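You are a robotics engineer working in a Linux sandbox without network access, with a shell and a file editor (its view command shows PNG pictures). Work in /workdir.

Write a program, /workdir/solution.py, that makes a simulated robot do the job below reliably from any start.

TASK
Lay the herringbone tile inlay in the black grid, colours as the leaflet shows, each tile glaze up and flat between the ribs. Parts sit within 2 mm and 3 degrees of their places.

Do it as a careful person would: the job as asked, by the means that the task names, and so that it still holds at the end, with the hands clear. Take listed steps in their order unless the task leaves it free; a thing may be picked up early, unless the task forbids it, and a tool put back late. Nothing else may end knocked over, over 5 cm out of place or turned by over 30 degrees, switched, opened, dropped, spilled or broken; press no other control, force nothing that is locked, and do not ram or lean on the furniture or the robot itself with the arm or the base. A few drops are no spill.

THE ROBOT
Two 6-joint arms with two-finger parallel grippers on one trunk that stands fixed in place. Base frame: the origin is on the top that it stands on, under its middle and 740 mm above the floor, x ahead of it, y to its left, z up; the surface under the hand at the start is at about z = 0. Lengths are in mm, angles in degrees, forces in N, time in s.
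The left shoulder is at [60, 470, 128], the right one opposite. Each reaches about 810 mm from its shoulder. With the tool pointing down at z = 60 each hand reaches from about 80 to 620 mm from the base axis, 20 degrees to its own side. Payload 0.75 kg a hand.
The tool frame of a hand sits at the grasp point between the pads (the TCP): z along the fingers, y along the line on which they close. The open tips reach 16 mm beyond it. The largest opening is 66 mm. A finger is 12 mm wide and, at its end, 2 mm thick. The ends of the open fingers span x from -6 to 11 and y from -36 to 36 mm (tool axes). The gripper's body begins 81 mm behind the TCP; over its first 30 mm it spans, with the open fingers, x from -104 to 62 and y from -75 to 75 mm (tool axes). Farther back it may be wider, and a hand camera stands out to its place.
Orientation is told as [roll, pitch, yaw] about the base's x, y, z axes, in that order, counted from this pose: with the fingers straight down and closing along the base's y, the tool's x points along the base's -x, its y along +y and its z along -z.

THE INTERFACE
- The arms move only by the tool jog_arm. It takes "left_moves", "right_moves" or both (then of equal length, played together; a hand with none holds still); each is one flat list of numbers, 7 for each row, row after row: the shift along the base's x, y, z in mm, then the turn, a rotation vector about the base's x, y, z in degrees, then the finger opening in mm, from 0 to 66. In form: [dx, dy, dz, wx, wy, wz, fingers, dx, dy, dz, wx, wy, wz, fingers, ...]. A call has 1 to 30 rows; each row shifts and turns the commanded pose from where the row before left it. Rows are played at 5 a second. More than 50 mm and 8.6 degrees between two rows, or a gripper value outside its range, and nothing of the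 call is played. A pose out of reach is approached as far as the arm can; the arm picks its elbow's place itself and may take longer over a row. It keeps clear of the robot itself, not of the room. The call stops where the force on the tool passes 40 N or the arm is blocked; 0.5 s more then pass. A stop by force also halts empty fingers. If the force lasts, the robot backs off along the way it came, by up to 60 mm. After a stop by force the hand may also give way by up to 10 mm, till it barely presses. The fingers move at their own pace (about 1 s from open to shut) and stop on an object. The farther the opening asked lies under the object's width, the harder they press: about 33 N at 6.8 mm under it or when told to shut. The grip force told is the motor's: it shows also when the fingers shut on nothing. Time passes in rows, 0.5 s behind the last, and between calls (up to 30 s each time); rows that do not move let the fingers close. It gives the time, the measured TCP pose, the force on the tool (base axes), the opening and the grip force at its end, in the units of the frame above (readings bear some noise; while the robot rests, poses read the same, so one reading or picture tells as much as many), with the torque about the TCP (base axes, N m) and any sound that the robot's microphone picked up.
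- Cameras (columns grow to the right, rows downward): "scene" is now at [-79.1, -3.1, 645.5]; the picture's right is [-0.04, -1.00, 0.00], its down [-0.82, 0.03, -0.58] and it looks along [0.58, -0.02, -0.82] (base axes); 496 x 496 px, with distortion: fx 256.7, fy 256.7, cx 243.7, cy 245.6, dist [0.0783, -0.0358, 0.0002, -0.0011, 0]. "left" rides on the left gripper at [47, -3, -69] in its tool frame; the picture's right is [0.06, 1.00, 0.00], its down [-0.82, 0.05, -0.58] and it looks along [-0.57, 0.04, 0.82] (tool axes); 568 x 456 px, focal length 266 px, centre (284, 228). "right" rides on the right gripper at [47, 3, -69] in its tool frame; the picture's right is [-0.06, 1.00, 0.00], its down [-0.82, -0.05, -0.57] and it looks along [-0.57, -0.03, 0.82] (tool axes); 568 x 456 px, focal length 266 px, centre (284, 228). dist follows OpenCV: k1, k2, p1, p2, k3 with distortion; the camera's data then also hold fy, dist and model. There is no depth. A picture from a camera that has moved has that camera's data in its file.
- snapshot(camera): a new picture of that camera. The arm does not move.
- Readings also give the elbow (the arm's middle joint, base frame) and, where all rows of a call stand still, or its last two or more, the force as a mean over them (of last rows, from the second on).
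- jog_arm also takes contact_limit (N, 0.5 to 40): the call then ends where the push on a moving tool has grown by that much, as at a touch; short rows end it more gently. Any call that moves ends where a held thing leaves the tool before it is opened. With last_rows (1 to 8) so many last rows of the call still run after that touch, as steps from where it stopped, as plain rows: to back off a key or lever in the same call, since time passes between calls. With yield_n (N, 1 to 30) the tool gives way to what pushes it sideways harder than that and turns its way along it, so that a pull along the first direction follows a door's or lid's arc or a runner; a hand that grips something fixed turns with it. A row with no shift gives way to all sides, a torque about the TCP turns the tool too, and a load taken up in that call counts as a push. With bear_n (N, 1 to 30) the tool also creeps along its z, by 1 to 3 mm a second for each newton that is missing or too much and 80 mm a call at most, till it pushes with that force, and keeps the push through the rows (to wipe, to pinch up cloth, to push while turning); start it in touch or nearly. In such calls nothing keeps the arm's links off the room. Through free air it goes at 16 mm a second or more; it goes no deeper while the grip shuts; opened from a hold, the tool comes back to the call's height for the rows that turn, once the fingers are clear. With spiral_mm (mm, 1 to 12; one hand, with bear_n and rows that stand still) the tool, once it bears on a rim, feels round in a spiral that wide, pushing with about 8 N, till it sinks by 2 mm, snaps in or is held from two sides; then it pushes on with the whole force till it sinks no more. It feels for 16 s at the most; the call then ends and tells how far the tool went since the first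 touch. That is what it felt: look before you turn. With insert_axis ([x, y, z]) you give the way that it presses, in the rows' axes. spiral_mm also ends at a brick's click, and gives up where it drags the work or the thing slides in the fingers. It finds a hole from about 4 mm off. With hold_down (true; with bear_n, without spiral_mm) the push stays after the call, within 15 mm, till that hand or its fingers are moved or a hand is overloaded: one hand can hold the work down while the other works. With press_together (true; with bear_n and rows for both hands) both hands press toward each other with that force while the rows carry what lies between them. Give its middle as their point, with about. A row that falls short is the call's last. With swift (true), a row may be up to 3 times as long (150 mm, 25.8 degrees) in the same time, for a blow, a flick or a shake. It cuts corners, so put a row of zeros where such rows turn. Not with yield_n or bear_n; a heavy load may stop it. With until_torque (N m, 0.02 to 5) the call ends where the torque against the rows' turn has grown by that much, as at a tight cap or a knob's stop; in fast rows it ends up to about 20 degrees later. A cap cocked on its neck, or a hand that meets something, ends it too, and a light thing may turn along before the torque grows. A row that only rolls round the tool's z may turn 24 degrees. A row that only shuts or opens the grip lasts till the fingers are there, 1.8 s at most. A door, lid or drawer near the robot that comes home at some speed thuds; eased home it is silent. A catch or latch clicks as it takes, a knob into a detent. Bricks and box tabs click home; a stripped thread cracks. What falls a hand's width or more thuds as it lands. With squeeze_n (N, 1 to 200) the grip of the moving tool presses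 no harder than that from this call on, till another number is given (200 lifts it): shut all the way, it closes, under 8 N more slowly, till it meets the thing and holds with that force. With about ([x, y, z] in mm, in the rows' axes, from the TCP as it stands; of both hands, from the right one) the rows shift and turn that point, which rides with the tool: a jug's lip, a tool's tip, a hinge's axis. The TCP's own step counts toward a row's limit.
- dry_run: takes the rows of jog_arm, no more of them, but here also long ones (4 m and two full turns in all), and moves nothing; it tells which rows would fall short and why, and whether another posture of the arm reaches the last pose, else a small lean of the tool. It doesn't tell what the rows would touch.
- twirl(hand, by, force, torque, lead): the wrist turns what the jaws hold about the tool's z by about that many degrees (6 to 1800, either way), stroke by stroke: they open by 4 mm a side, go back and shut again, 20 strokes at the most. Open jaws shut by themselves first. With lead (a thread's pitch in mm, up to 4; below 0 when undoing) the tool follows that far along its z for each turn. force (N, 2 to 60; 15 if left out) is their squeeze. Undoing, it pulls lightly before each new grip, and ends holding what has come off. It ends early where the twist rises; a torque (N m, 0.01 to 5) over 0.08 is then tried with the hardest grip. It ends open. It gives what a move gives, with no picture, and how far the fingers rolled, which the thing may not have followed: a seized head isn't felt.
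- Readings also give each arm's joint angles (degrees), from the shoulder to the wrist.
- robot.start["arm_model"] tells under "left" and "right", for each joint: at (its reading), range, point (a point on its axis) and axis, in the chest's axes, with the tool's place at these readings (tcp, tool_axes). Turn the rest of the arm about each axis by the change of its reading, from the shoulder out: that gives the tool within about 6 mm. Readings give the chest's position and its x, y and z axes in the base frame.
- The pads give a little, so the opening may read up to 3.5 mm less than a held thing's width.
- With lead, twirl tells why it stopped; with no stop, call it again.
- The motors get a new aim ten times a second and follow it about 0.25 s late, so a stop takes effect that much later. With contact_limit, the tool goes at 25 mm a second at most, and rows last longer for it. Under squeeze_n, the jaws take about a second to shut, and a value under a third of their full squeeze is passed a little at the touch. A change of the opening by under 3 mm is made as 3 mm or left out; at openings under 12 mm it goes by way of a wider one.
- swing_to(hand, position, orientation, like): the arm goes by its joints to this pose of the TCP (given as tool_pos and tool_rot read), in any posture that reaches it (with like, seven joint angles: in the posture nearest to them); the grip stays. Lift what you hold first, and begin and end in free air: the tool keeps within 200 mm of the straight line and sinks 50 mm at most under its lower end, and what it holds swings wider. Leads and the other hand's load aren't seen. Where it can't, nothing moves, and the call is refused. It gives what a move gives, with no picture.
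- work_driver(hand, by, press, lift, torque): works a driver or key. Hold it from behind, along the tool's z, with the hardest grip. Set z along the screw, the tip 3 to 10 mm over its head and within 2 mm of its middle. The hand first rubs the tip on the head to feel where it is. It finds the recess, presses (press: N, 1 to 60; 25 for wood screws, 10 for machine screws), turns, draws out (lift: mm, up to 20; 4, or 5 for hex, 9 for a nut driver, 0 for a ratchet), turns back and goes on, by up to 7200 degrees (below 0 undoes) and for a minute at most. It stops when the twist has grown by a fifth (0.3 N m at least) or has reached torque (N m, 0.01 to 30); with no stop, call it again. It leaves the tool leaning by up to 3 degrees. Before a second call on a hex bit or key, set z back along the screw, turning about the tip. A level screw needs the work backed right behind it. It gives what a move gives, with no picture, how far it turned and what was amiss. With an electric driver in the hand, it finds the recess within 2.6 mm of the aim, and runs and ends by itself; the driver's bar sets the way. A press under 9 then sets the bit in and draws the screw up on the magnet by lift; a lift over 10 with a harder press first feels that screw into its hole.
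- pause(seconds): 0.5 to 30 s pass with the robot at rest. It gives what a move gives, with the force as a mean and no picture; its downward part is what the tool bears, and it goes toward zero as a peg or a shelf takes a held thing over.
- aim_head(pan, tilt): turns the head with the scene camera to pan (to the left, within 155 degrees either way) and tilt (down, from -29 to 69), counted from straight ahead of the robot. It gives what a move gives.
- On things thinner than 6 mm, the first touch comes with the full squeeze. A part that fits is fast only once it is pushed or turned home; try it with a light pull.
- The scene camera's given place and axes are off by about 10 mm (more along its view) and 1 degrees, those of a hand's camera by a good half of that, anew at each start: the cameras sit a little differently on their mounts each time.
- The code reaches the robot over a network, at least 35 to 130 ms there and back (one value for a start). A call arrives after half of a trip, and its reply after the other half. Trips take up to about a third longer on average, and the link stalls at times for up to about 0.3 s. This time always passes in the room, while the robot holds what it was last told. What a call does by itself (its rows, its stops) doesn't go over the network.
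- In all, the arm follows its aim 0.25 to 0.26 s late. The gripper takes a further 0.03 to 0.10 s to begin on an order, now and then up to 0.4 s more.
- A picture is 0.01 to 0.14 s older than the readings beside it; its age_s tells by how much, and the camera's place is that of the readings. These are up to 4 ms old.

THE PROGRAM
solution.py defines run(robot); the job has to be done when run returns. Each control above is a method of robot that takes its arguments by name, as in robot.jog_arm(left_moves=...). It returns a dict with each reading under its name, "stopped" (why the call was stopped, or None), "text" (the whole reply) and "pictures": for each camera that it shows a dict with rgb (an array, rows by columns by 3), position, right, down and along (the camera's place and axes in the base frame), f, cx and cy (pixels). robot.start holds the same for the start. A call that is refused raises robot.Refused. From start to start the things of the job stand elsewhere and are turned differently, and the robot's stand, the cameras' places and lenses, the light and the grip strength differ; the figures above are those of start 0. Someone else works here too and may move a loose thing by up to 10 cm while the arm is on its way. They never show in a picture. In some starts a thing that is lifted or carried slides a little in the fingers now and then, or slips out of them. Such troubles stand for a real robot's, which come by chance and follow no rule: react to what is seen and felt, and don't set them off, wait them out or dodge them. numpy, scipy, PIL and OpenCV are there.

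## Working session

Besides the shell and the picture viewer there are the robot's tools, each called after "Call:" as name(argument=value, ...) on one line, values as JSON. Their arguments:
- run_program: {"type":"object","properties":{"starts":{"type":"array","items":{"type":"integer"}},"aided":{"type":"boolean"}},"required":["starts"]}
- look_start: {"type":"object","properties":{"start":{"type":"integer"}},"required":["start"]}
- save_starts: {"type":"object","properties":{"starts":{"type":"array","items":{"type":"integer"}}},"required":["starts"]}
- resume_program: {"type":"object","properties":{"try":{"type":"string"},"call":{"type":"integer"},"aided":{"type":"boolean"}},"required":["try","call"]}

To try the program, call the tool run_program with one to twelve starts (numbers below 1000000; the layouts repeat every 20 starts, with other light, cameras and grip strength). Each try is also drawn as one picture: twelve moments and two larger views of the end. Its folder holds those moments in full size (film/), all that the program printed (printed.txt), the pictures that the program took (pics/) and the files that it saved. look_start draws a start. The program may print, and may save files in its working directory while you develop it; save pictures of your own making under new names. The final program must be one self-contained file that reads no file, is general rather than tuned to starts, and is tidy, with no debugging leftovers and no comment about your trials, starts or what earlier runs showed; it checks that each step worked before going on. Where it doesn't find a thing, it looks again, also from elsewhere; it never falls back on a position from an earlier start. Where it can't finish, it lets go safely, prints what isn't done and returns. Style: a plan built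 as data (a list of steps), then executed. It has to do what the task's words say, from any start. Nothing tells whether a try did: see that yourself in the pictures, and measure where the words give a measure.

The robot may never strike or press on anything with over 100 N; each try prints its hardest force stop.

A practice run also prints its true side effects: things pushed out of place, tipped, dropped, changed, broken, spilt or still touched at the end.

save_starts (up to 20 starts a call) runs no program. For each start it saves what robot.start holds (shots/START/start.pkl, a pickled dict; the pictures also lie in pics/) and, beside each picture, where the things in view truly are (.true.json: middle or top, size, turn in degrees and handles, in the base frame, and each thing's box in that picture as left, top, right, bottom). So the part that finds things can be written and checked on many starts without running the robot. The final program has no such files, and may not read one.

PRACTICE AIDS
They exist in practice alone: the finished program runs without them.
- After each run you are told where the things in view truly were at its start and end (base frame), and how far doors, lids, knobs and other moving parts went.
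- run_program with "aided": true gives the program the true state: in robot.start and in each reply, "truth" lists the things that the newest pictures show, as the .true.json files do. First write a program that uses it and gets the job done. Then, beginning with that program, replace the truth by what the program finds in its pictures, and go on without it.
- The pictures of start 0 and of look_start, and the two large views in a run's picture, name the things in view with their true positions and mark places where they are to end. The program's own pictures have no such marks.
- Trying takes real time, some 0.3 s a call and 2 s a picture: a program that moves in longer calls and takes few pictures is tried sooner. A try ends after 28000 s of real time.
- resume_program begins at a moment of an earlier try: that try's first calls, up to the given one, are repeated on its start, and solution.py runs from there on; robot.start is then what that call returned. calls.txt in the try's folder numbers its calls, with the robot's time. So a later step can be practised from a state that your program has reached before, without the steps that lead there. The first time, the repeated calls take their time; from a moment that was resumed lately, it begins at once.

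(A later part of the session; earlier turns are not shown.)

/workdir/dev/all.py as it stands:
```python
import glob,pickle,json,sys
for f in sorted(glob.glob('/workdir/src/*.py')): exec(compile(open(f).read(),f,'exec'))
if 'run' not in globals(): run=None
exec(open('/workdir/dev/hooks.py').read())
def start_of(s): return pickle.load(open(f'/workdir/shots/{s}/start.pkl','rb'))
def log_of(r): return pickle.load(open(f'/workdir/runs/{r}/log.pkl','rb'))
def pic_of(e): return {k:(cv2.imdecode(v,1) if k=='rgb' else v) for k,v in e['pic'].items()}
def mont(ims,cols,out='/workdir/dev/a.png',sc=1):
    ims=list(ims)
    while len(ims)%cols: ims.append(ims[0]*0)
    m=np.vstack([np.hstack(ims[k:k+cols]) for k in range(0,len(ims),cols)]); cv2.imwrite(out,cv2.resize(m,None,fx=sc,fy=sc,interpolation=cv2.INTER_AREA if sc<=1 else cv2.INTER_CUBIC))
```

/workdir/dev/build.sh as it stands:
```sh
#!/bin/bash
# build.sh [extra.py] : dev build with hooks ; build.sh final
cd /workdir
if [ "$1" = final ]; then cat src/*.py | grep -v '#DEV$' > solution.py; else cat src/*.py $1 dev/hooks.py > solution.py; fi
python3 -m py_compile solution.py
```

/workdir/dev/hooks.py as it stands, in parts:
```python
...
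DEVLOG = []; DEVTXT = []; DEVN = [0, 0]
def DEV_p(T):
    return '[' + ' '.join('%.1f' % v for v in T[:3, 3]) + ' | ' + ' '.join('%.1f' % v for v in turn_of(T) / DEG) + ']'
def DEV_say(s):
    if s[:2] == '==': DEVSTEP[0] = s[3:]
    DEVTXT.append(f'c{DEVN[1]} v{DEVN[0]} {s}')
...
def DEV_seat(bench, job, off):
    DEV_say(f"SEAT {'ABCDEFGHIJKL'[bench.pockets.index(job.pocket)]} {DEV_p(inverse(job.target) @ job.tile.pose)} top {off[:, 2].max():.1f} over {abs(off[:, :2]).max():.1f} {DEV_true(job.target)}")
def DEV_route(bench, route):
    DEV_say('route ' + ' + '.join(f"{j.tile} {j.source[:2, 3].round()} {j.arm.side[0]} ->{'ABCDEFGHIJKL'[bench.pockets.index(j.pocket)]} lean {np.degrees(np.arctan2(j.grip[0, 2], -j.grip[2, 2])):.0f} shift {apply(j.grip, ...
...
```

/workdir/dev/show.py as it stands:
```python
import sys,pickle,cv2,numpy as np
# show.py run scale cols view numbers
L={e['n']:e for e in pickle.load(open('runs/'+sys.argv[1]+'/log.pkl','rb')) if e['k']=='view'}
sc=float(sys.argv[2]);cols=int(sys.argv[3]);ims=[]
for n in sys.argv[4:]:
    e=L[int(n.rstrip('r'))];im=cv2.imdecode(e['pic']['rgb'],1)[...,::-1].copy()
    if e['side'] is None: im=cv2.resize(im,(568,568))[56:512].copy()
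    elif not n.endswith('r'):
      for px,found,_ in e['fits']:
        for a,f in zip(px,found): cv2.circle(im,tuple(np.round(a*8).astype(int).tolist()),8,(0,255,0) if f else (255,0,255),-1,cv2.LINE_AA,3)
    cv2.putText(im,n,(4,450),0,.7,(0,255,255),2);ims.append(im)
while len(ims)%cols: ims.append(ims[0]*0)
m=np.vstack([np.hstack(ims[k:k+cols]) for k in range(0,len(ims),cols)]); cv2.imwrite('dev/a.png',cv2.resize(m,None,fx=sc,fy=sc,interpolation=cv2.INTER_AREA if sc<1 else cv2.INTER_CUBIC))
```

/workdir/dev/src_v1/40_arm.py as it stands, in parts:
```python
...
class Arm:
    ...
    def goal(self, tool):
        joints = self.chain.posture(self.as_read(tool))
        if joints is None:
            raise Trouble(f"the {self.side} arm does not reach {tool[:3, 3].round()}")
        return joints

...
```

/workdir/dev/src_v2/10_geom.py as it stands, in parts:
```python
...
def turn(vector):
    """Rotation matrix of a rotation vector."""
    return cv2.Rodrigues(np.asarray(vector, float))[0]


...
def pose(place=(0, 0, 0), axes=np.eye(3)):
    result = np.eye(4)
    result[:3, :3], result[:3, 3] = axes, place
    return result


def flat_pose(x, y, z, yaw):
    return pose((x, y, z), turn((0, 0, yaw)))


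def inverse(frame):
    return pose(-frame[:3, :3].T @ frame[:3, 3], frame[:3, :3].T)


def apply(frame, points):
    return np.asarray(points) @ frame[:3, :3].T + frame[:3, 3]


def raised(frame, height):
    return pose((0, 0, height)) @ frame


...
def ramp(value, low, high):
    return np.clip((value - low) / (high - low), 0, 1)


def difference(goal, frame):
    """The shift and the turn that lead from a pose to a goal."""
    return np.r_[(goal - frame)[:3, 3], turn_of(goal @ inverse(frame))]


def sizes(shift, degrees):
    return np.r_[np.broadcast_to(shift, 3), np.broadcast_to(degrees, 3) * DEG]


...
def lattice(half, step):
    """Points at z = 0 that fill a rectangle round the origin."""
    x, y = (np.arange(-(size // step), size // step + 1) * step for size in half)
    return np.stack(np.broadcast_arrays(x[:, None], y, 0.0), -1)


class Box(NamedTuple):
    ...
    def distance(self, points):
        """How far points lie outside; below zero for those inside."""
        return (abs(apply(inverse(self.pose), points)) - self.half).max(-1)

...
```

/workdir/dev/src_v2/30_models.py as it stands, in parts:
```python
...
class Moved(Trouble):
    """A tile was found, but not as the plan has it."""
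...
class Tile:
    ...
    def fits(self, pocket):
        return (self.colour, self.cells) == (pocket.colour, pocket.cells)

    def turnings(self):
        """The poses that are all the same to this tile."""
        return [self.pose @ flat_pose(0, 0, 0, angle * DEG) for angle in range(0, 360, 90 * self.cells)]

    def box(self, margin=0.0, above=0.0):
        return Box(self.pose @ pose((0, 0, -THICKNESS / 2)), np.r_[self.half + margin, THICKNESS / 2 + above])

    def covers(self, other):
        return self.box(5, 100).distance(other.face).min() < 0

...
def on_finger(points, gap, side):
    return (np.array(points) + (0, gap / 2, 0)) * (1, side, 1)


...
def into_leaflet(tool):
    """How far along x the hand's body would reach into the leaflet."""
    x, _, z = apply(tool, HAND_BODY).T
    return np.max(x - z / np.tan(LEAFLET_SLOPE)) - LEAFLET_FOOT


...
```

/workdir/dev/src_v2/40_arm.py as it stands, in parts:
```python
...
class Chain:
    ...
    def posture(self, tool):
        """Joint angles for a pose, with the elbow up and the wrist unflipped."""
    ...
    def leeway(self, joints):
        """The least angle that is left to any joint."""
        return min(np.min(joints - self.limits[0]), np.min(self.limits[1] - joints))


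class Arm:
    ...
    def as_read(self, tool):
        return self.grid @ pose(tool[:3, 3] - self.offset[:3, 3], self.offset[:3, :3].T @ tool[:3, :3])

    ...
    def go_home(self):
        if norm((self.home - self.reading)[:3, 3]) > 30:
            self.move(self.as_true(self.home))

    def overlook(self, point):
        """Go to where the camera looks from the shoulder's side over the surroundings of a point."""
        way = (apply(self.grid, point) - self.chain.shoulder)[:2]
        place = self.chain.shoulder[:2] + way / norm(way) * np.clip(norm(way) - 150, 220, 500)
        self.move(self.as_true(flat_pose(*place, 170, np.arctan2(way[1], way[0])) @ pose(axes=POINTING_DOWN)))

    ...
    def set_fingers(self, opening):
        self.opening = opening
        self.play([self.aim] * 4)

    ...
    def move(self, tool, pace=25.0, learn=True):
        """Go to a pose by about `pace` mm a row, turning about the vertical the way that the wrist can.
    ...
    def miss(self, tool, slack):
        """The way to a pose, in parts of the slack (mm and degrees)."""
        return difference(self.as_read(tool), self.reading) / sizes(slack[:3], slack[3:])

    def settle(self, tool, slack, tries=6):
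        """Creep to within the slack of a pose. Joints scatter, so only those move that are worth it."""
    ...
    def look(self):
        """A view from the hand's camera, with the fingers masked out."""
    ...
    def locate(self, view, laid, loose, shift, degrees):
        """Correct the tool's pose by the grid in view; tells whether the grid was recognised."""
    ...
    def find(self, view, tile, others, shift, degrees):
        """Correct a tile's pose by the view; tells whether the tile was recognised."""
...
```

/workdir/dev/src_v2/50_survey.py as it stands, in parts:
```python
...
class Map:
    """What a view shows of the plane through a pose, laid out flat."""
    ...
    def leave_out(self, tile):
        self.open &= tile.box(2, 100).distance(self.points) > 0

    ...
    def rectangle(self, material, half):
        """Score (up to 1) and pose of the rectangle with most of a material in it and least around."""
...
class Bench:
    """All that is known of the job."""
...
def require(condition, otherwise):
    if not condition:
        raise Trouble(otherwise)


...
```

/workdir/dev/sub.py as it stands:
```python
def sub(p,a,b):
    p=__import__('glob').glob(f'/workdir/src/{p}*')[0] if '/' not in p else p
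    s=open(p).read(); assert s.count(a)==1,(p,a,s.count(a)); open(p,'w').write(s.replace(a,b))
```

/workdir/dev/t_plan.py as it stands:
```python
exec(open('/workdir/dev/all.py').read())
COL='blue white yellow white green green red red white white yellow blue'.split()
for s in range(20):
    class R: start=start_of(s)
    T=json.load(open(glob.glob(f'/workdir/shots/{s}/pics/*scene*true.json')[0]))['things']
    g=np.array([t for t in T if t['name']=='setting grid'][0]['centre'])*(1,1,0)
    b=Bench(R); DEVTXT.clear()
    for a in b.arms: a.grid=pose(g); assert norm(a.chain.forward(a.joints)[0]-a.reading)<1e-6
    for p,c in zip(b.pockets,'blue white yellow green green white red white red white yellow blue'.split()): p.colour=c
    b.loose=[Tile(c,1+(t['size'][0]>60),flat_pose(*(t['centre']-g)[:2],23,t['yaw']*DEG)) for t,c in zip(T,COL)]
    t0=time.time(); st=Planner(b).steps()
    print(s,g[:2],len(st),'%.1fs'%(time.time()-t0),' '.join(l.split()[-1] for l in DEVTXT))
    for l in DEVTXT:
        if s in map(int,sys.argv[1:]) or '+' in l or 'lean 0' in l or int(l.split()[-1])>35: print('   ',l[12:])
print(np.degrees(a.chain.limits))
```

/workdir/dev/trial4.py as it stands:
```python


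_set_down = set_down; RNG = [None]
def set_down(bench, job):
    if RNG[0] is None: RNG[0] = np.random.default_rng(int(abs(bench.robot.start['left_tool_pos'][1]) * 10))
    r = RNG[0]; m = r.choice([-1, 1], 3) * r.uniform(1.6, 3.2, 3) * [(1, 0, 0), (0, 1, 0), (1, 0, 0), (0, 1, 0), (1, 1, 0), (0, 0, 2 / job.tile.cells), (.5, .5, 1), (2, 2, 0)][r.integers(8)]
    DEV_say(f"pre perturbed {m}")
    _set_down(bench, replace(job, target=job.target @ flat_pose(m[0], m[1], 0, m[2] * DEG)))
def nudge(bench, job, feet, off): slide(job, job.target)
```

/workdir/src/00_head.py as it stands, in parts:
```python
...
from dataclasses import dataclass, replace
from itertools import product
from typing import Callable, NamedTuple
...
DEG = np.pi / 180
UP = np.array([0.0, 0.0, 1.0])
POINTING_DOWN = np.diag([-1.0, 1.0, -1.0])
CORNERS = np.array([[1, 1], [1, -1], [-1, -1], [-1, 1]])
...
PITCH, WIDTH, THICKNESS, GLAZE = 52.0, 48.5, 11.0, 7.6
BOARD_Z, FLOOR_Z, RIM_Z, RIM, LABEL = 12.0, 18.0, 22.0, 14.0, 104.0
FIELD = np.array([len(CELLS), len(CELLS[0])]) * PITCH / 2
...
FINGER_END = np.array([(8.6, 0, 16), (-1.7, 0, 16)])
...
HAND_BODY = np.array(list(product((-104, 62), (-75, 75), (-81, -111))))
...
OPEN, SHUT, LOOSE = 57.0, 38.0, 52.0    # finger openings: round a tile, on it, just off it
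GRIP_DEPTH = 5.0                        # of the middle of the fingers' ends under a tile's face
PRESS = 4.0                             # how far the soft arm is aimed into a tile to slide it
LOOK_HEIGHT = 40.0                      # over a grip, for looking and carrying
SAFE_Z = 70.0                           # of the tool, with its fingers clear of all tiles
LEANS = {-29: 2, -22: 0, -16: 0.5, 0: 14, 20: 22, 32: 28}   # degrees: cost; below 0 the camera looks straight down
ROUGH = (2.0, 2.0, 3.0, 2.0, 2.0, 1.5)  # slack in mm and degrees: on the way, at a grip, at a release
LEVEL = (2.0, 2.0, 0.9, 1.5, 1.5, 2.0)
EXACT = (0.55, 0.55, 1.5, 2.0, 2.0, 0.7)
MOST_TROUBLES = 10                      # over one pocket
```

```bash
cd /workdir && cat > src/60_steps.py <<'E'


# ---------------------------------------------------------------- handling a tile

@dataclass
class Transfer:
    """How a tile gets from its source pose to its target pose in a pocket."""
    arm: Arm
    tile: Tile
    pocket: Tile
    grip: np.ndarray    # the tool's pose in the tile's frame
    source: np.ndarray
    target: np.ndarray
    cost: float


def strain(bench, arm, tool):
    """How ill a pose of the tool and the one above it suit an arm; infinite if it can't take them."""
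    cost = 20.0 * sum(norm(difference(tool, failed) / sizes(20, 15)) < 1 for failed in bench.failed)
    stretch = norm(arm.chain.stretch(arm.as_read(raised(tool, LOOK_HEIGHT))))
    if stretch > arm.chain.span - 12 or into_leaflet(tool) > 0 or apply(tool, HAND_BODY)[:, 2].min() < 36:
        return np.inf
    joints = arm.chain.posture(arm.as_read(tool))
    if arm.chain.leeway(joints) < 6 * DEG:
        return np.inf
    return cost + 30 * (ramp(stretch, arm.chain.span - 90, arm.chain.span - 12) ** 3
                        + ramp(joints[4], 55 * DEG, 15 * DEG) ** 2 + ramp(abs(joints[5]), 155 * DEG, 170 * DEG))


def clearance(bench, tile, points):
    """How far points keep from the other tiles, and from the grid with its battens."""
    boxes = [other.box() for other in (*bench.loose, *bench.laid) if other is not tile]
    boxes.append(Box(np.eye(4), np.r_[FIELD + RIM + 12, RIM_Z - 3]))
    return min(box.distance(points).min() for box in boxes)


def finger_room(bench, tile, tool):
    """The clearance of the open fingers' backs at a grip."""
    return clearance(bench, tile, apply(tool, [on_finger(FINGER_END, OPEN + 6, side) for side in (1, -1)]))


def find_pocket(bench, job, view, doubt):
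    """Correct the tool's pose, which is known to about `doubt` mm, by the grid round the tile."""
    require(any(job.arm.locate(view, bench.laid.values(), [job.tile], shift, shift / 4) for shift in (doubt, 4)),
            "the pocket is not to be seen")


def check_hold(job):
    """Measure how the tile sits in the fingers, where it may slide; gives the view."""
    arm, tile = job.arm, job.tile
    view, tile.pose = arm.look(), arm.tool @ arm.hold
    require(arm.grips and arm.find(view, tile, [], (2, 0.5, 2), (1.5, 3, 0.7)), f"the {tile} has slipped")
    arm.hold = inverse(arm.tool) @ tile.pose
    DEV_say(f"hold {DEV_p(job.grip @ arm.hold)} gap {arm.gap}")  #DEV
    return view


def slide(job, goal):
    """Set the fingertips on the glaze and slide the tile just past a goal."""
    arm, tile = job.arm, job.tile
    ends = apply(job.grip, FINGER_END)
    touch = pose(-ends[ends[:, 2].argmin()]) @ job.grip
    x, y, _, _, _, yaw = difference(goal, tile.pose)
    part = 1 + 1.2 / max(norm([x, y, 30 * yaw]), 1)
    end = pose(tile.pose[:3, 3] + (part * x, part * y, 0), turn(UP * part * yaw) @ tile.pose[:3, :3]) @ touch
    arm.opening = WIDTH - 14
    arm.move(raised(tile.pose @ touch, 6), 8)
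    arm.settle(raised(tile.pose @ touch, 6), LEVEL, 2)
    arm.move(raised(tile.pose @ touch, -PRESS), 3, learn=False)
    DEV_say(f"touch {DEV_p(inverse(goal) @ arm.tool @ inverse(touch))} {DEVLOG[-1]['F']}")  #DEV
    aim = raised(end, -PRESS)
    for _ in range(3):
        arm.move(aim, 2.5, learn=False)
        DEV_say(f"pushed {DEV_p(inverse(goal) @ arm.tool @ inverse(touch))} {DEVLOG[-1]['F']} to {DEV_p(inverse(goal) @ end @ inverse(touch))}")  #DEV
        short = (end - arm.tool)[:3, 3] * (1, 1, 0)
        if norm(short) < 1:
            break
        aim = pose(short * min(1, 4 / norm(short))) @ aim
    arm.opening, tile.pose = OPEN, goal
    arm.move(raised(goal @ job.grip, LOOK_HEIGHT), 6, learn=False)


def approach(bench, job):
    """Bring the open hand over the tile, with the other hand out of the way."""
    for other in bench.arms:
        if other is not job.arm:
            other.go_home()
    job.arm.opening, job.tile.pose = OPEN, job.source
    job.arm.move(raised(job.source @ job.grip, LOOK_HEIGHT))


def sight(bench, job):
    """Measure how the tile and its neighbours lie; where the fingers have no room, slide it clear."""
    arm, tile = job.arm, job.tile
    for slides in range(3):
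        view = arm.look()
        area = Map(view, arm.camera, tile.pose, tile.half + 45, 2)
        for laid in bench.laid.values():
            area.leave_out(laid)
        score, place = area.rectangle(tile.colour, tile.half)
        DEV_say(f"sight {score:.2f} {DEV_p(inverse(tile.pose) @ place)}")  #DEV
        if score > 0.5:
            tile.pose = max(replace(tile, pose=place).turnings(), key=lambda turning: turning[:, 0] @ tile.pose[:, 0])
        require(arm.find(view, tile, [], 3, (2.5, 2.5, 3)), f"the {tile} is not where it was")
        for other in bench.loose:
            if other is not tile and tile.box().distance(other.face).min() < 25:
                arm.find(view, other, [tile], 4, (1, 1, 3))
        if strain(bench, arm, tile.pose @ job.grip) == np.inf:
            raise Moved(f"the {tile} needs another grip")
        DEV_say(f"room {finger_room(bench, tile, tile.pose @ job.grip):.1f}")  #DEV
        if finger_room(bench, tile, tile.pose @ job.grip) > 2 or slides == 2:
            return
        shift = min(lattice((48, 48), 8).reshape(-1, 3), key=lambda shift: norm(shift)
                    - 8 * min(finger_room(bench, tile, pose(shift) @ tile.pose @ job.grip), 8)
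                    - 8 * min(clearance(bench, tile, tile.face + shift - UP * THICKNESS / 2), 8))
        slide(job, pose(shift) @ tile.pose)


def pick(bench, job):
    """Go down round the tile, after a last look from just above it; grip it and lift it."""
    arm, tile = job.arm, job.tile
    above = raised(tile.pose @ job.grip, 13)
    arm.move(above, 8)
    arm.settle(above, ROUGH)
    require(arm.find(arm.look(), tile, [], 1.5, 1.5), f"the {tile} is not between the fingers")
    job.source, tool = tile.pose, tile.pose @ job.grip
    arm.move(tool, 4, learn=False)
    arm.settle(tool, LEVEL, 3)
    require(norm(arm.miss(tool, LEVEL)) < 2.7, f"the fingers do not get down beside the {tile}")
    arm.set_fingers(SHUT)
    require(arm.grips, f"the fingers missed the {tile}")
    arm.hold = inverse(job.grip)
    arm.move(raised(tool, LOOK_HEIGHT + max(0, FLOOR_Z + THICKNESS - tile.pose[2, 3])), 10)
    check_hold(job)


def carry(bench, job):
    """Bring the tile over its pocket and find that pocket."""
    job.arm.move(raised(job.target, LOOK_HEIGHT) @ inverse(job.arm.hold))
    find_pocket(bench, job, check_hold(job), 3)


def set_down(bench, job):
    """Lower the tile until the fingers' ends are level with the laid tiles, centre it and let go."""
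    arm = job.arm

    def hovering(height):
        depth = -apply(inverse(arm.hold), FINGER_END)[:, 2].min()
        return raised(job.target, max(depth, height)) @ inverse(arm.hold)

    arm.move(hovering(THICKNESS + 4), 6)
    find_pocket(bench, job, check_hold(job), 0.8)
    arm.settle(hovering(THICKNESS + 4), np.multiply(EXACT, 2))
    arm.move(hovering(2), 3, learn=False)
    for _ in range(3):
        arm.settle(hovering(2), EXACT, 5)
        find_pocket(bench, job, check_hold(job), 0.6)
        DEV_say(f"pre {DEV_p(inverse(job.target) @ arm.tool @ arm.hold)} miss {norm(arm.miss(hovering(2), EXACT)):.1f}")  #DEV
        if norm(arm.miss(hovering(2), EXACT)) < 1.5:
            break
    arm.set_fingers(LOOSE)
    job.tile.pose = job.target
    arm.move(raised(job.target @ job.grip, LOOK_HEIGHT), 6, learn=False)


def seat(bench, job):
    """Check that the tile lies flat between the ribs, and slide it in where it rides on one."""
    arm, tile = job.arm, job.tile
    feet = np.c_[CORNERS * tile.half, np.full(4, -THICKNESS)]
    for slides in range(5):
        view = arm.look()
        find_pocket(bench, job, view, 1.5)
        require(arm.find(view, tile, bench.laid.values(), 3, 4), f"the {tile} is not in its pocket")
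        off = apply(inverse(job.target) @ tile.pose, feet) - feet
        DEV_seat(bench, job, off)  #DEV
        if np.ptp(off[:, 2]) < 1.7 and off[:, 2].mean() < 2.2 and abs(off[:, :2]).max() < 1.6:
            break
        require(slides < 4, f"the {tile} does not go in")
        slide(job, job.target)
    tile.pose = job.target
    arm.find(view, tile, bench.laid.values(), (0.4, 0.4, 0), (0, 0, 0.4))
    bench.loose.remove(tile)
    bench.laid[job.pocket], bench.troubles, bench.failed = tile, 0, []


def let_go(bench, job):
    """After a trouble: put back a tile that is still held, and lift the hand clear."""
    arm = job.arm
    if arm.grips:
        arm.lift()
        arm.move(raised(job.source @ job.grip, LOOK_HEIGHT))
        arm.move(raised(job.source @ job.grip, 4), 5, learn=False)
    arm.set_fingers(LOOSE if arm.opening == SHUT else arm.opening)
    arm.lift()
E
cat > src/70_plan.py <<'E'


# ---------------------------------------------------------------- the plan

class Step(NamedTuple):
    action: Callable    # is called with the bench and the subjects
    subjects: tuple = ()


class Planner:
    """Chooses for each pocket a tile, an arm and a grip."""

    def __init__(self, bench):
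        self.bench = bench
        self.grips = [(arm, cost, pose((0, 0, -GRIP_DEPTH), turn((0, -lean * DEG, 0)) @ POINTING_DOWN)
                       @ pose(-FINGER_END.mean(0))) for arm, (lean, cost) in product(bench.arms, LEANS.items())]
        self.ways = {thing: [self.ways_to_grip(thing, arm, grip) for arm, _, grip in self.grips]
                     for thing in bench.loose + bench.empty}

    def ways_to_grip(self, thing, arm, grip):
        """Cost, wrist roll and pose for each turning of a tile or pocket that allows this grip."""
        ways = []
        for turning in thing.turnings():
            tool = turning @ grip
            cost = strain(self.bench, arm, tool)
            if cost < np.inf:
                if thing in self.bench.loose:
                    cost = cost / 2 + 40 * ramp(finger_room(self.bench, thing, tool), 6, -2) ** 2
                ways.append((cost, arm.chain.posture(arm.as_read(tool))[5], turning))
        return ways

    def slides_in(self, source, target):
        """Whether a tile lies so near its pocket that it is slid in; if that keeps failing, it is lifted."""
        near = norm(difference(target, source) * (1, 1, 0, 0, 0, 1) / sizes(18, 18)) < 1
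        return near and self.bench.troubles % 4 < 3

    def transfer(self, tile, pocket):
        """The best way to get a tile into a pocket, or None."""
        options = []
        for (arm, cost, grip), picks, drops in zip(self.grips, self.ways[tile], self.ways[pocket]):
            for (picking, roll, source), (dropping, new_roll, target) in product(picks, drops):
                travel = 2 * abs(new_roll - roll) + norm((target - source)[:3, 3]) / 50
                travel -= 100 * self.slides_in(source, target)
                options.append(Transfer(arm, tile, pocket, grip, source, target, cost + picking + dropping + travel))
        return min(options, key=lambda option: option.cost, default=None)

    def steps(self):
        """The laying steps, as far as there are tiles in reach. A tile that is in the way is used first."""
        tiles = self.bench.loose
        pockets = sorted(self.bench.empty, key=lambda pocket: any(t.covers(pocket) and not t.fits(pocket) for t in tiles))
        jobs, costs = {}, np.zeros((len(pockets), len(tiles)))
        for (row, pocket), (column, tile) in product(enumerate(pockets), enumerate(tiles)):
            job = tile.fits(pocket) and self.transfer(tile, pocket)
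            if job:
                urgent = row == 0 and any(tile.covers(other) for other in self.bench.pockets + tiles if other is not tile)
                jobs[row, column], costs[row, column] = job, job.cost - 500 * urgent - 1000 * (len(pockets) + 1 - row)
        chosen, steps = dict(zip(*linear_sum_assignment(costs))), []
        for row, pocket in enumerate(pockets):
            job = jobs.get((row, chosen.get(row)))
            if not job:
                require(steps, f"there is no {pocket} in reach")
                break
            DEV_route(self.bench, [job])  #DEV
            between = () if self.slides_in(job.source, job.target) else (sight, pick, carry, set_down)
            steps += [Step(action, (job,)) for action in (approach, *between, seat)]
        return steps


def mark_prepared(bench):
    bench.prepared, bench.troubles = True, 0


def make_plan(bench):
    """The steps that can be laid down from what is known."""
    if not bench.prepared:
        return [*(Step(ready_arm, (arm,)) for arm in bench.arms), Step(find_grid), Step(read_leaflet),
                *(Step(align_arm, (arm,)) for arm in bench.arms), Step(mark_prepared)]
    return (Planner(bench).steps() if bench.surveyed else []) + [Step(survey)]


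def recover(bench, step):
    """Remember where a step went wrong, and free the hand."""
    for job in step.subjects:
        if isinstance(job, Transfer):
            bench.failed.append((job.source if step.action in (approach, sight, pick) else job.target) @ job.grip)
            for _ in range(3):
                try:
                    return let_go(bench, job)
                except (Trouble, bench.robot.Refused) as trouble:
                    print(f"While letting go: {trouble}")


def run(robot):
    bench = Bench(robot)
    for _ in range(MOST_PLANS):
        step = Step(make_plan)
        try:
            for step in make_plan(bench):
                DEV_say(f"== {step.action.__name__}")  #DEV
                step.action(bench, *step.subjects)
        except (Trouble, robot.Refused) as trouble:
            print(f"Trouble in {step.action.__name__}: {trouble}")
            DEV_say(f"TROUBLE {step.action.__name__}: {trouble}")  #DEV
            bench.troubles += 1
            bench.surveyed = isinstance(trouble, Moved)
            recover(bench, step)
        if (bench.surveyed and not bench.empty) or bench.troubles >= MOST_TROUBLES:
            break
    if bench.empty:
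        print("Not done, still to be laid:", ", ".join(map(str, bench.empty)))
    else:
        print("All tiles lie flat in their pockets.")
E
python3 - <<'E'
exec(open('dev/sub.py').read())
sub('00','PRESS = 4.0 ','PRESS = 3.0 ')
sub('00','LOOK_HEIGHT = 40.0','LOOK_HEIGHT = 36.0')
sub('00','MOST_TROUBLES = 10                      # over one pocket','MOST_TROUBLES, MOST_PLANS = 10, 60      # for one pocket, for the whole job')
sub('40','''    def overlook(self, point):''','''    def lift(self):
        self.move(raised(self.tool, max(0, SAFE_Z - self.tool[2, 3])), 8, learn=False)

    def overlook(self, point):''')
sub('dev/hooks.py',"top {off[:, 2].max():.1f}","ptp {np.ptp(off[:, 2]):.1f}")
sub('dev/trial4.py',"def nudge(bench, job, feet, off): slide(job, job.target)\n","    job.tile.pose = job.target\n")
sub('dev/trial4.py',"r.uniform(1.6, 3.2, 3)","r.uniform(2.3, 3.8, 3)")
E
python3 dev/t_plan.py 5 2| grep -E "^(5|2|13) |^  " | cut -c1-120
```

```text
2 [385. -80.] 72 0.2s 9 27 9 6 8 4 12 6 5 7 12 6
    square blue tile [ 43. 340.] l ->A lean -29 shift 0 ext 410,533 roll 73,117 cost 9
    long white tile [ 31. 240.] l ->B lean -29 shift 0 ext 554,572 roll -39,-110 cost 27
    square yellow tile [ -50. -352.] r ->C lean -22 shift 0 ext 293,515 roll -62,-117 cost 9
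    long green tile [-50. 240.] l ->D lean -22 shift 0 ext 489,516 roll -31,-108 cost 6
    long green tile [-118. -252.] r ->E lean -16 shift 0 ext 240,474 roll -95,-123 cost 8
    long white tile [ 112. -240.] r ->F lean -22 shift 0 ext 451,473 roll -85,-107 cost 4
    long red tile [-131.  240.] l ->G lean -22 shift 0 ext 311,540 roll 118,139 cost 12
    long white tile [  31. -240.] r ->H lean -22 shift 0 ext 373,501 roll -82,-39 cost 6
    long red tile [ -50. -240.] r ->I lean -22 shift 0 ext 372,508 roll 40,-32 cost 5
    long white tile [112. 240.] l ->J lean -16 shift 0 ext 511,489 roll 113,143 cost 7
    square yellow tile [-50. 352.] l ->K lean -22 shift 0 ext 311,536 roll 90,146 cost 12
    square blue tile [  61. -374.] r ->L lean -22 shift 0 ext 461,448 roll -30,-35 cost 6
5 [ 385. -130.] 42 0.2s 20 8 10 13 6 4 10
    square blue tile [ 50. 352.] l ->A lean -29 shift 0 ext 408,566 roll 86,125 cost 20
    long white tile [  31. -240.] r ->B lean -22 shift 0 ext 411,499 roll 52,116 cost 8
    square yellow tile [ -40. -372.] r ->C lean -22 shift 0 ext 354,487 roll -34,-111 cost 10
    long green tile [-50. 240.] l ->D lean -29 shift 0 ext 548,548 roll -29,-103 cost 13
    long green tile [-131. -240.] r ->E lean -16 shift 0 ext 271,525 roll 41,41 cost 6
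    long white tile [ 112. -240.] r ->F lean -22 shift 0 ext 446,451 roll -79,-100 cost 4
    long red tile [-131.  240.] r ->G lean -22 shift 0 ext 540,422 roll -154,-118 cost 10
13 [385. -80.] 72 0.2s 9 27 10 6 9 4 12 6 5 7 11 7
```

```bash
cd /workdir && python3 - <<'E'
exec(open('dev/sub.py').read())
sub('70','''        self.ways = {thing: [self.ways_to_grip(thing, arm, grip) for arm, _, grip in self.grips]
                     for thing in bench.loose + bench.empty}
''','''        self.ways_to_grip = cache(self.ways_to_grip)
''')
sub('70','''        self.grips = [(arm, cost, pose((0, 0, -GRIP_DEPTH), turn((0, -lean * DEG, 0)) @ POINTING_DOWN)
                       @ pose(-FINGER_END.mean(0))) for arm, (lean, cost) in product(bench.arms, LEANS.items())]
''','')
sub('70','def ways_to_grip(self, thing, arm, grip):','def ways_to_grip(self, thing, arm, lean):')
sub('70','''            tool = turning @ grip
''','''            tool = turning @ grip_of(lean)
''')
sub('70','''        for (arm, cost, grip), picks, drops in zip(self.grips, self.ways[tile], self.ways[pocket]):
            for (picking, roll, source), (dropping, new_roll, target) in product(picks, drops):
                travel = 2 * abs(new_roll - roll) + norm((target - source)[:3, 3]) / 50
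                travel -= 100 * self.slides_in(source, target)
                options.append(Transfer(arm, tile, pocket, grip, source, target, cost + picking + dropping + travel))
        return min(options, key=lambda option: option.cost, default=None)
''','''        for arm, lean in product(self.bench.arms, LEANS):
            picks, drops = (self.ways_to_grip(thing, arm, lean) for thing in (tile, pocket))
            for (picking, roll, source), (dropping, new_roll, target) in product(picks, drops):
                travel = 2 * abs(new_roll - roll) + norm((target - source)[:3, 3]) / 50
                cost = LEANS[lean] + picking + dropping + travel - 100 * self.slides_in(source, target)
                options.append(Transfer(arm, tile, pocket, grip_of(lean), source, target, cost))
        return min(options, key=lambda option: option.cost, default=None)

    def hand_over(self, pocket):
        """Steps that bring a tile to a free spot beside the grid, from where the other arm can lay it."""
        routes = []
        for x, y, yaw in product((-120, -40, 40, 120), (-220, 220), (0, 90)):
            spot = replace(pocket, pose=flat_pose(x, y, BOARD_Z + THICKNESS, yaw * DEG))
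            if clearance(self.bench, spot, spot.face - UP * THICKNESS) > 12:
                routes += [(self.transfer(tile, spot), self.transfer(spot, pocket))
                           for tile in self.bench.loose if tile.fits(pocket)]
        require(any(map(all, routes)), f"there is no {pocket} in reach")
        job, _ = min(filter(all, routes), key=lambda route: sum(job.cost for job in route))
        DEV_say(f"route hand over {job.arm.side} {job.source[:2, 3].round()} {DEV_p(job.target)} {job.cost:.0f} + {_.cost:.0f}")  #DEV
        return [Step(action, (job,)) for action in (approach, sight, pick, put_aside)]
''')
sub('70','''                require(steps, f"there is no {pocket} in reach")
                break
''','''                return steps or self.hand_over(pocket)
''')
sub('00','from itertools','from functools import cache\nfrom itertools')
sub('60','''def strain(''','''def grip_of(lean):
    """The tool's pose in a tile's frame, leaning by so many degrees about the line that it closes on."""
    return pose((0, 0, -GRIP_DEPTH), turn((0, -lean * DEG, 0)) @ POINTING_DOWN) @ pose(-FINGER_END.mean(0))


def strain(''')
sub('60','''def let_go(bench, job):
    """After a trouble: put back a tile that is still held, and lift the hand clear."""
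    arm = job.arm
    if arm.grips:
        arm.lift()
        arm.move(raised(job.source @ job.grip, LOOK_HEIGHT))
        arm.move(raised(job.source @ job.grip, 4), 5, learn=False)
''','''def put_aside(bench, job):
    """Put the tile down on the bench if it is still held, and lift the hand clear."""
    arm = job.arm
    if arm.grips:
        arm.lift()
        arm.move(raised(job.target @ job.grip, LOOK_HEIGHT))
        arm.move(raised(job.target @ job.grip, 2), 5, learn=False)
''')
sub('70','return let_go(bench, job)','return put_aside(bench, replace(job, target=job.source))')
sub('40','''        self.move(raised(self.tool, max(0, SAFE_Z - self.tool[2, 3])), 8, learn=False)
''','''        if self.tool[2, 3] < SAFE_Z:
            self.move(raised(self.tool, SAFE_Z + 5 - self.tool[2, 3]), 8, learn=False)
''')
sub('00','SAFE_Z = 70.0 ','SAFE_Z = 65.0 ')
E
python3 --version; python3 dev/t_plan.py | cut -c1-120 | head -8; dev/build.sh dev/trial4.py
```

```text
Python 3.13.15
0 [385. -30.] 72 0.2s 6 9 12 6 9 4 9 6 6 8 10 6
1 [385. -30.] 72 0.2s 6 9 12 6 9 4 9 6 6 8 10 6
2 [385. -80.] 72 0.2s 9 27 9 6 8 4 12 6 5 7 12 6
3 [385.  20.] 72 0.2s 6 7 13 6 11 5 8 6 6 5 9 7
4 [385.  20.] 72 0.2s 6 7 14 6 11 5 9 6 6 5 9 7
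5 [ 385. -130.] 42 0.2s 20 8 10 13 6 4 10
6 [385. -30.] 72 0.2s 7 10 12 6 9 4 9 6 6 7 10 6
7 [385. -30.] 72 0.2s 6 9 13 6 9 4 9 6 6 8 10 7
```

Call:
run_program(starts=[5,0,28], aided=true)

```text
start 5: the program ran to its end; ended at 666 s after 421 calls; force stops 0; side effects: none; picture: runs/013_start5/film.png
truly, at the start (base frame, mm): square inlay tile middle [435.0, 222.0, 18.0], turned -90.0 degrees; long inlay tile middle [416.0, 110.0, 18.0], turned -90.0 degrees; square inlay tile middle [345.0, -502.0, 18.0], turned 119.0 degrees; long inlay tile middle [497.0, -370.0, 18.0], turned -90.0 degrees; long inlay tile middle [254.0, -370.0, 18.0], turned -90.0 degrees; long inlay tile middle [335.0, 110.0, 18.0], turned -90.0 degrees; long inlay tile middle [335.0, -370.0, 18.0], turned -90.0 degrees; long inlay tile middle [254.0, 110.0, 18.0], turned -90.0 degrees; long inlay tile middle [497.0, 110.0, 18.0], turned -90.0 degrees; long inlay tile middle [416.0, -370.0, 18.0], turned -90.0 degrees; square inlay tile middle [335.0, 222.0, 18.0], turned -90.0 degrees; square inlay tile middle [435.0, -482.0, 18.0], turned -90.0 degrees; setting grid middle [385.0, -130.0, 17.0], turned -90.0 degrees; tile work board middle [375.0, -130.0, 10.0], turned -90.0 degrees; inlay leaflet middle [655.0, -130.0, 133.0], turned -90.0 degrees
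truly, at the end (base frame, mm): square inlay tile middle [463.0, -25.0, 23.0], turned -89.0 degrees; long inlay tile middle [332.0, -182.0, 23.0], turned 0.0 degrees; square inlay tile middle [463.0, -129.0, 23.0], turned -180.0 degrees; long inlay tile middle [464.0, -207.0, 23.0], turned -90.0 degrees; long inlay tile middle [412.0, -155.0, 23.0], turned -90.0 degrees; long inlay tile middle [384.0, -25.0, 23.0], turned -180.0 degrees; long inlay tile middle [385.0, -234.0, 23.0], turned 0.0 degrees; long inlay tile middle [359.0, -103.0, 23.0], turned -90.0 degrees; long inlay tile middle [306.0, -52.0, 23.0], turned -90.0 degrees; long inlay tile middle [437.0, -77.0, 23.0], turned 0.0 degrees; square inlay tile middle [307.0, -130.0, 23.0], turned -90.0 degrees; square inlay tile middle [307.0, -234.0, 23.0], turned 0.0 degrees; drop cloth middle [479.0, -689.0, 25.0], its own corners [[558.0, -786.0, 7.0], [511.0, -692.0, 1.0], [560.0, -612.0, 40.0], [396.0, -686.0, 3.0]], 16% lying open; setting grid middle [385.0, -130.0, 17.0], turned -90.0 degrees; tile work board middle [375.0, -130.0, 10.0], turned -90.0 degrees
Trouble in seat: the long red tile does not go in
All tiles lie flat in their pockets.

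start 0: the program ran to its end; ended at 582 s after 393 calls; force stops 0; side effects: none; picture: runs/013_start0/film.png
truly, at the start (base frame, mm): square inlay tile middle [435.0, 322.0, 18.0], turned -90.0 degrees; long inlay tile middle [416.0, 210.0, 18.0], turned -90.0 degrees; square inlay tile middle [344.0, -376.0, 18.0], turned -5.0 degrees; long inlay tile middle [497.0, -270.0, 18.0], turned -90.0 degrees; long inlay tile middle [254.0, -270.0, 18.0], turned -90.0 degrees; long inlay tile middle [335.0, 210.0, 18.0], turned -90.0 degrees; long inlay tile middle [335.0, -270.0, 18.0], turned -90.0 degrees; long inlay tile middle [254.0, 210.0, 18.0], turned -90.0 degrees; long inlay tile middle [497.0, 210.0, 18.0], turned -90.0 degrees; long inlay tile middle [416.0, -270.0, 18.0], turned -90.0 degrees; square inlay tile middle [335.0, 322.0, 18.0], turned -90.0 degrees; square inlay tile middle [435.0, -401.0, 18.0], turned 119.0 degrees; setting grid middle [385.0, -30.0, 17.0], turned -90.0 degrees; tile work board middle [375.0, -30.0, 10.0], turned -90.0 degrees; inlay leaflet middle [655.0, -30.0, 133.0], turned -90.0 degrees; drop cloth middle [478.0, -590.0, 25.0], its own corners [[558.0, -687.0, 7.0], [511.0, -593.0, 1.0], [560.0, -512.0, 40.0], [396.0, -586.0, 3.0]], 16% lying open
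truly, at the end (base frame, mm): square inlay tile middle [464.0, 73.0, 23.0], turned -90.0 degrees; long inlay tile middle [437.0, 21.0, 23.0], turned 180.0 degrees; square inlay tile middle [463.0, -31.0, 23.0], turned -1.0 degrees; long inlay tile middle [463.0, -109.0, 23.0], turned -90.0 degrees; long inlay tile middle [411.0, -57.0, 23.0], turned -91.0 degrees; long inlay tile middle [385.0, 73.0, 23.0], turned 180.0 degrees; long inlay tile middle [385.0, -135.0, 23.0], turned 0.0 degrees; long inlay tile middle [359.0, -5.0, 23.0], turned -90.0 degrees; long inlay tile middle [307.0, 48.0, 23.0], turned -90.0 degrees; long inlay tile middle [333.0, -82.0, 23.0], turned 0.0 degrees; square inlay tile middle [308.0, -29.0, 23.0], turned 180.0 degrees; square inlay tile middle [307.0, -135.0, 23.0], turned 180.0 degrees; drop cloth middle [478.0, -590.0, 25.0], its own corners [[558.0, -687.0, 7.0], [511.0, -593.0, 1.0], [560.0, -512.0, 40.0], [396.0, -586.0, 3.0]], 16% lying open
All tiles lie flat in their pockets.

start 28: the program ran to its end; ended at 952 s after 567 calls; force stops 0; side effects: none; picture: runs/013_start28/film.png
truly, at the start (base frame, mm): square inlay tile middle [385.0, 372.0, 18.0], turned -90.0 degrees; long inlay tile middle [366.0, 260.0, 18.0], turned -90.0 degrees; square inlay tile middle [276.0, -346.0, 18.0], turned 162.0 degrees; long inlay tile middle [447.0, -220.0, 18.0], turned -90.0 degrees; long inlay tile middle [193.0, -233.0, 18.0], turned 118.0 degrees; long inlay tile middle [285.0, 260.0, 18.0], turned -90.0 degrees; long inlay tile middle [285.0, -220.0, 18.0], turned -90.0 degrees; long inlay tile middle [204.0, 260.0, 18.0], turned -90.0 degrees; long inlay tile middle [446.0, 246.0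, 18.0], turned -115.0 degrees; long inlay tile middle [366.0, -220.0, 18.0], turned -90.0 degrees; square inlay tile middle [285.0, 372.0, 18.0], turned -90.0 degrees; square inlay tile middle [385.0, -332.0, 18.0], turned -90.0 degrees; setting grid middle [335.0, 20.0, 17.0], turned -90.0 degrees; tile work board middle [325.0, 20.0, 10.0], turned -90.0 degrees; inlay leaflet middle [605.0, 20.0, 133.0], turned -90.0 degrees
truly, at the end (base frame, mm): square inlay tile middle [414.0, 124.0, 23.0], turned -90.0 degrees; long inlay tile middle [366.0, 260.0, 18.0], turned -90.0 degrees; square inlay tile middle [276.0, -346.0, 18.0], turned 162.0 degrees; long inlay tile middle [414.0, -59.0, 23.0], turned -90.0 degrees; long inlay tile middle [362.0, -7.0, 23.0], turned 90.0 degrees; long inlay tile middle [335.0, 123.0, 23.0], turned 0.0 degrees; long inlay tile middle [285.0, -220.0, 18.0], turned -90.0 degrees; long inlay tile middle [194.0, 344.0, 18.0], turned -91.0 degrees; long inlay tile middle [388.0, 72.0, 23.0], turned -180.0 degrees; long inlay tile middle [366.0, -220.0, 18.0], turned -90.0 degrees; square inlay tile middle [414.0, 20.0, 23.0], turned 179.0 degrees; square inlay tile middle [385.0, -332.0, 18.0], turned -90.0 degrees; drop cloth middle [429.0, -539.0, 25.0], its own corners [[508.0, -636.0, 7.0], [461.0, -542.0, 1.0], [510.0, -462.0, 40.0], [346.0, -536.0, 3.0]], 16% lying open; tile work board middle [325.0, 20.0, 10.0], turned -90.0 degrees; setting grid middle [336.0, 20.0, 17.0], turned -90.0 degrees
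Trouble in seat: the long white tile does not go in
Trouble in seat: the long white tile does not go in
Trouble in seat: the long white tile does not go in
Trouble in carry: the long white tile has slipped
Trouble in sight: the long red tile is not where it was
Trouble in pick: the fingers do not get down beside the long red tile
Trouble in pick: the fingers do not get down beside the long red tile
Trouble in pick: the fingers do not get down beside the long red tile
Trouble in pick: the fingers do not get down beside the long red tile
Trouble in pick: the fingers do not get down beside the long red tile
Trouble in pick: the fingers do not get down beside the long red tile
Trouble in pick: the fingers do not get down beside the long red tile
Trouble in pick: the fingers do not get down beside the long red tile
Trouble in pick: the fingers do not get down beside the long red tile
Trouble in pick: the fingers do not get down beside the long red tile
Not done, still to be laid: long red tile, long white tile, long red tile, long white tile, square yellow tile, square blue tile
```

```bash
cd /workdir; cat > dev/g.sh <<'E'
#!/bin/bash
# g.sh run pattern [fromview toview]
grep -E "$2" /workdir/runs/$1/log.txt | awk -v a=${3:-0} -v b=${4:-9999} '{v=substr($2,2)+0; if(v>=a&&v<=b) print}' | sed 's/^c[0-9]* //' | cut -c1-${W:-125}
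E
chmod +x dev/g.sh; dev/g.sh 013_start28 "TROUBLE|SEAT|perturbed|BAD|TEXT" 0 100 | head -60
```

```text
v9 pre perturbed [-3.57  0.   -0.  ]
v13 SEAT A [-2.3 -0.0 1.1 | -0.5 2.9 -0.0] ptp 2.8 over 2.9 true [-3.  0.  1.] yaw 0.0 tilt 5
v14 SEAT A [-0.4 -0.6 -0.2 | -0.3 0.1 -0.0] ptp 0.3 over 0.6 true [-1. -2. -1.] yaw 0.0 tilt 0
v18 pre perturbed [-1.42  1.22  3.61]
v21 SEAT B [-0.5 1.2 2.0 | 3.9 0.2 2.7] ptp 3.4 over 4.4 true [-1.  2.  1.] yaw 3.0 tilt 5
v22 SEAT B [-0.1 6.4 2.1 | 4.4 0.2 2.1] ptp 3.8 over 9.1 true [-1.  7.  1.] yaw 2.0 tilt 5
v23 SEAT B [-0.2 6.3 2.1 | 4.2 0.2 2.4] ptp 3.7 over 9.3 true [-1.  7.  1.] yaw 2.0 tilt 5
v24 SEAT B [-0.4 10.4 2.3 | 5.0 -0.0 2.3] ptp 4.4 over 13.5 true [-1. 11.  1.] yaw 2.0 tilt 6
v25 SEAT B [-0.1 12.7 2.5 | 6.1 0.2 2.0] ptp 5.3 over 15.8 true [-1. 12.  1.] yaw 2.0 tilt 6
v25 TROUBLE seat: the long white tile does not go in
v27 SEAT B [-0.4 12.9 2.5 | 4.6 -0.2 2.0] ptp 4.3 over 15.6 true [-1. 12.  1.] yaw 2.0 tilt 6
v28 SEAT B [-0.3 18.0 2.9 | 7.2 -0.1 1.7] ptp 6.5 over 21.1 true [-1. 18.  2.] yaw 2.0 tilt 7
v29 SEAT B [-0.2 17.3 2.8 | 7.2 -0.1 0.9] ptp 6.3 over 19.6 true [-1. 17.  2.] yaw 1.0 tilt 7
v30 SEAT B [-0.7 16.1 2.6 | 6.7 -0.1 2.1] ptp 6.0 over 19.3 true [-1. 16.  1.] yaw 2.0 tilt 7
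v31 SEAT B [-0.3 12.1 2.3 | 6.2 -0.0 0.0] ptp 5.3 over 13.5 true [-1. 12.  1.] yaw 0.0 tilt 6
v31 TROUBLE seat: the long white tile does not go in
v33 SEAT B [0.2 -12.3 2.5 | -6.0 0.3 0.1] ptp 5.6 over 13.7 true [  1. -12.   1.] yaw 0.0 tilt 6
v34 SEAT B [0.6 -12.3 2.4 | -5.7 -0.0 1.2] ptp 4.8 over 14.6 true [  1. -12.   1.] yaw 1.0 tilt 6
v35 SEAT B [-0.8 -19.8 2.8 | -7.1 -0.2 -1.5] ptp 6.4 over 22.6 true [  0. -19.   2.] yaw -2.0 tilt 8
v36 SEAT B [-0.0 -19.8 2.8 | -7.0 -0.1 -0.4] ptp 6.1 over 21.6 true [  1. -19.   2.] yaw 0.0 tilt 8
v37 SEAT B [0.4 -19.7 2.7 | -7.1 -0.0 0.1] ptp 6.1 over 21.3 true [  1. -19.   2.] yaw 0.0 tilt 8
v37 TROUBLE seat: the long white tile does not go in
v42 find BAD long white tile 1.00 1.00 n65 d [-0.1 0.0 0.0 | 0.2 -0.1 0.0]
v42 TROUBLE carry: the long white tile has slipped
v48 pre perturbed [ 2.36 -0.    0.  ]
v51 SEAT B [0.2 0.8 0.1 | 0.1 0.5 -0.2] ptp 1.1 over 1.0 true [-1.  0. -1.] yaw 0.0 tilt 0
v55 pre perturbed [-0.    3.25 -0.  ]
v58 SEAT D [0.5 2.7 2.3 | 5.1 -0.1 -0.5] ptp 4.5 over 4.2 true [1. 4. 1.] yaw 0.0 tilt 6
v59 SEAT D [-0.5 -0.5 -0.2 | 0.1 -0.5 -0.1] ptp 0.9 over 0.5 true [ 0. -1. -1.] yaw 0.0 tilt 0
v63 pre perturbed [ 0.    0.   -3.03]
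v66 SEAT F [-0.4 0.3 0.1 | -0.0 -0.4 -0.1] ptp 0.8 over 0.4 true [ 0.  1. -1.] yaw 0.0 tilt 0
v67 find BAD long red tile 0.12 0.01 n11 d [20.4 0.0 7.3 | 1.4 -6.4 -1.6]
v67 TROUBLE sight: the long red tile is not where it was
v73 pre perturbed [-1.38 -1.32 -2.69]
v77 SEAT C [-0.2 -0.1 -0.8 | 0.0 -0.3 0.4] ptp 0.3 over 0.3 true [-1. -0. -1.] yaw 0.0 tilt 0
v81 pre perturbed [-1.27  1.77  3.73]
v86 SEAT E [0.2 0.2 -0.2 | -0.4 -0.4 0.3] ptp 1.0 over 0.4 true [ 1.  1. -1.] yaw 0.0 tilt 0
v88 TROUBLE pick: the fingers do not get down beside the long red tile
v92 TROUBLE pick: the fingers do not get down beside the long red tile
v96 TROUBLE pick: the fingers do not get down beside the long red tile
v100 TROUBLE pick: the fingers do not get down beside the long red tile
```

```bash
cd /workdir && dev/g.sh 013_start28 "SEAT|touch|pushed" 21 24; dev/g.sh 013_start28 "find|room|sight |settle|route long red.*>G" 86 92; python3 dev/show.py 013_start28 0.8 3 21 22 42 67 87 88
```

```text
v21 SEAT B [-0.5 1.2 2.0 | 3.9 0.2 2.7] ptp 3.4 over 4.4 true [-1.  2.  1.] yaw 3.0 tilt 5
v21 touch [0.3 0.8 3.9 | 4.0 0.2 2.7] [-4.5, 4.2, 7.4]
v21 pushed [-1.1 0.2 4.5 | 4.6 0.4 -1.3] [3.7, -5.3, 1.4] to [0.3 -0.7 2.0 | 3.9 0.0 -1.7]
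v21 pushed [-1.0 0.2 4.2 | 4.5 0.7 -1.6] [1.7, -1.0, 5.7] to [0.3 -0.7 2.0 | 3.9 0.0 -1.7]
v21 pushed [-1.0 0.2 4.1 | 4.7 0.7 -1.7] [3.0, -3.4, 8.3] to [0.3 -0.7 2.0 | 3.9 0.0 -1.7]
v22 SEAT B [-0.1 6.4 2.1 | 4.4 0.2 2.1] ptp 3.8 over 9.1 true [-1.  7.  1.] yaw 2.0 tilt 5
v22 touch [0.0 7.6 4.1 | 5.0 0.4 2.0] [-4.4, 6.0, 5.4]
v22 pushed [-0.1 1.6 4.4 | 5.0 0.3 -0.2] [3.3, -5.2, -0.6] to [0.0 -1.2 2.1 | 4.4 0.1 -0.4]
v22 pushed [-0.4 0.8 4.1 | 5.3 0.7 -0.7] [2.8, -5.7, 5.6] to [0.0 -1.2 2.1 | 4.4 0.1 -0.4]
v22 pushed [0.6 -2.0 3.9 | 4.6 0.5 -1.0] [2.2, -1.5, 5.3] to [0.0 -1.2 2.1 | 4.4 0.1 -0.4]
v23 SEAT B [-0.2 6.3 2.1 | 4.2 0.2 2.4] ptp 3.7 over 9.3 true [-1.  7.  1.] yaw 2.0 tilt 5
v23 touch [-0.2 6.9 3.9 | 4.4 0.5 2.4] [-2.7, 1.5, 13.2]
v23 pushed [-0.1 1.3 4.2 | 5.0 0.6 -0.2] [3.0, -5.7, 0.9] to [0.0 -1.2 2.1 | 4.2 0.1 -0.4]
v23 pushed [0.0 1.1 3.9 | 5.2 0.5 -0.5] [1.9, -4.1, 7.0] to [0.0 -1.2 2.1 | 4.2 0.1 -0.4]
v23 pushed [0.3 -0.1 3.9 | 4.9 0.5 -0.7] [2.2, -6.2, 4.8] to [0.0 -1.2 2.1 | 4.2 0.1 -0.4]
v24 SEAT B [-0.4 10.4 2.3 | 5.0 -0.0 2.3] ptp 4.4 over 13.5 true [-1. 11.  1.] yaw 2.0 tilt 6
v24 touch [-0.2 11.2 4.4 | 5.2 0.2 2.5] [-2.4, 1.7, 7.8]
v24 pushed [-0.0 2.5 4.3 | 5.7 0.3 -0.1] [3.9, -5.8, 0.5] to [0.0 -1.2 2.3 | 4.9 -0.1 -0.3]
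v24 pushed [0.2 -0.6 3.8 | 5.9 0.1 -0.2] [2.7, -5.0, 0.7] to [0.0 -1.2 2.3 | 4.9 -0.1 -0.3]
v86 find long green tile 1.00 1.00 n94 d [0.2 0.2 -0.2 | -0.4 -0.4 0.3]
v86 find long green tile 1.00 1.00 n94 d [0.3 0.1 -0.0 | -0.0 0.0 0.2]
v87 sight 0.97 [2.0 -10.0 0.0 | 0.0 0.0 5.0]
v87 find long red tile 1.00 1.00 n94 d [-1.6 -0.4 4.8 | -1.6 0.2 1.6]
v87 room 113.5
v87 settle 0 0.90 ext 181 2.0 3.0
v88 find long red tile 1.00 1.00 n94 d [1.4 0.5 -0.3 | -0.6 -0.3 0.3]
v88 settle 2 12.71 ext 178 2.0 0.9
v90 route long red tile [-135.  315.] l ->G lean -16 shift 0 ext 254,550 roll -31,-27 cost 11
v91 sight 0.93 [-4.0 -8.0 0.0 | 0.0 0.0 0.0]
v91 find long red tile 1.00 1.00 n94 d [-1.8 -1.1 -1.7 | 0.1 -0.2 0.6]
v91 room 127.3
v91 settle 5 2.37 ext 253 2.0 3.0
v92 find long red tile 1.00 1.00 n94 d [-1.0 -0.1 -0.0 | -0.2 -0.0 0.4]
v92 settle 2 5.85 ext 246 2.0 0.9
```

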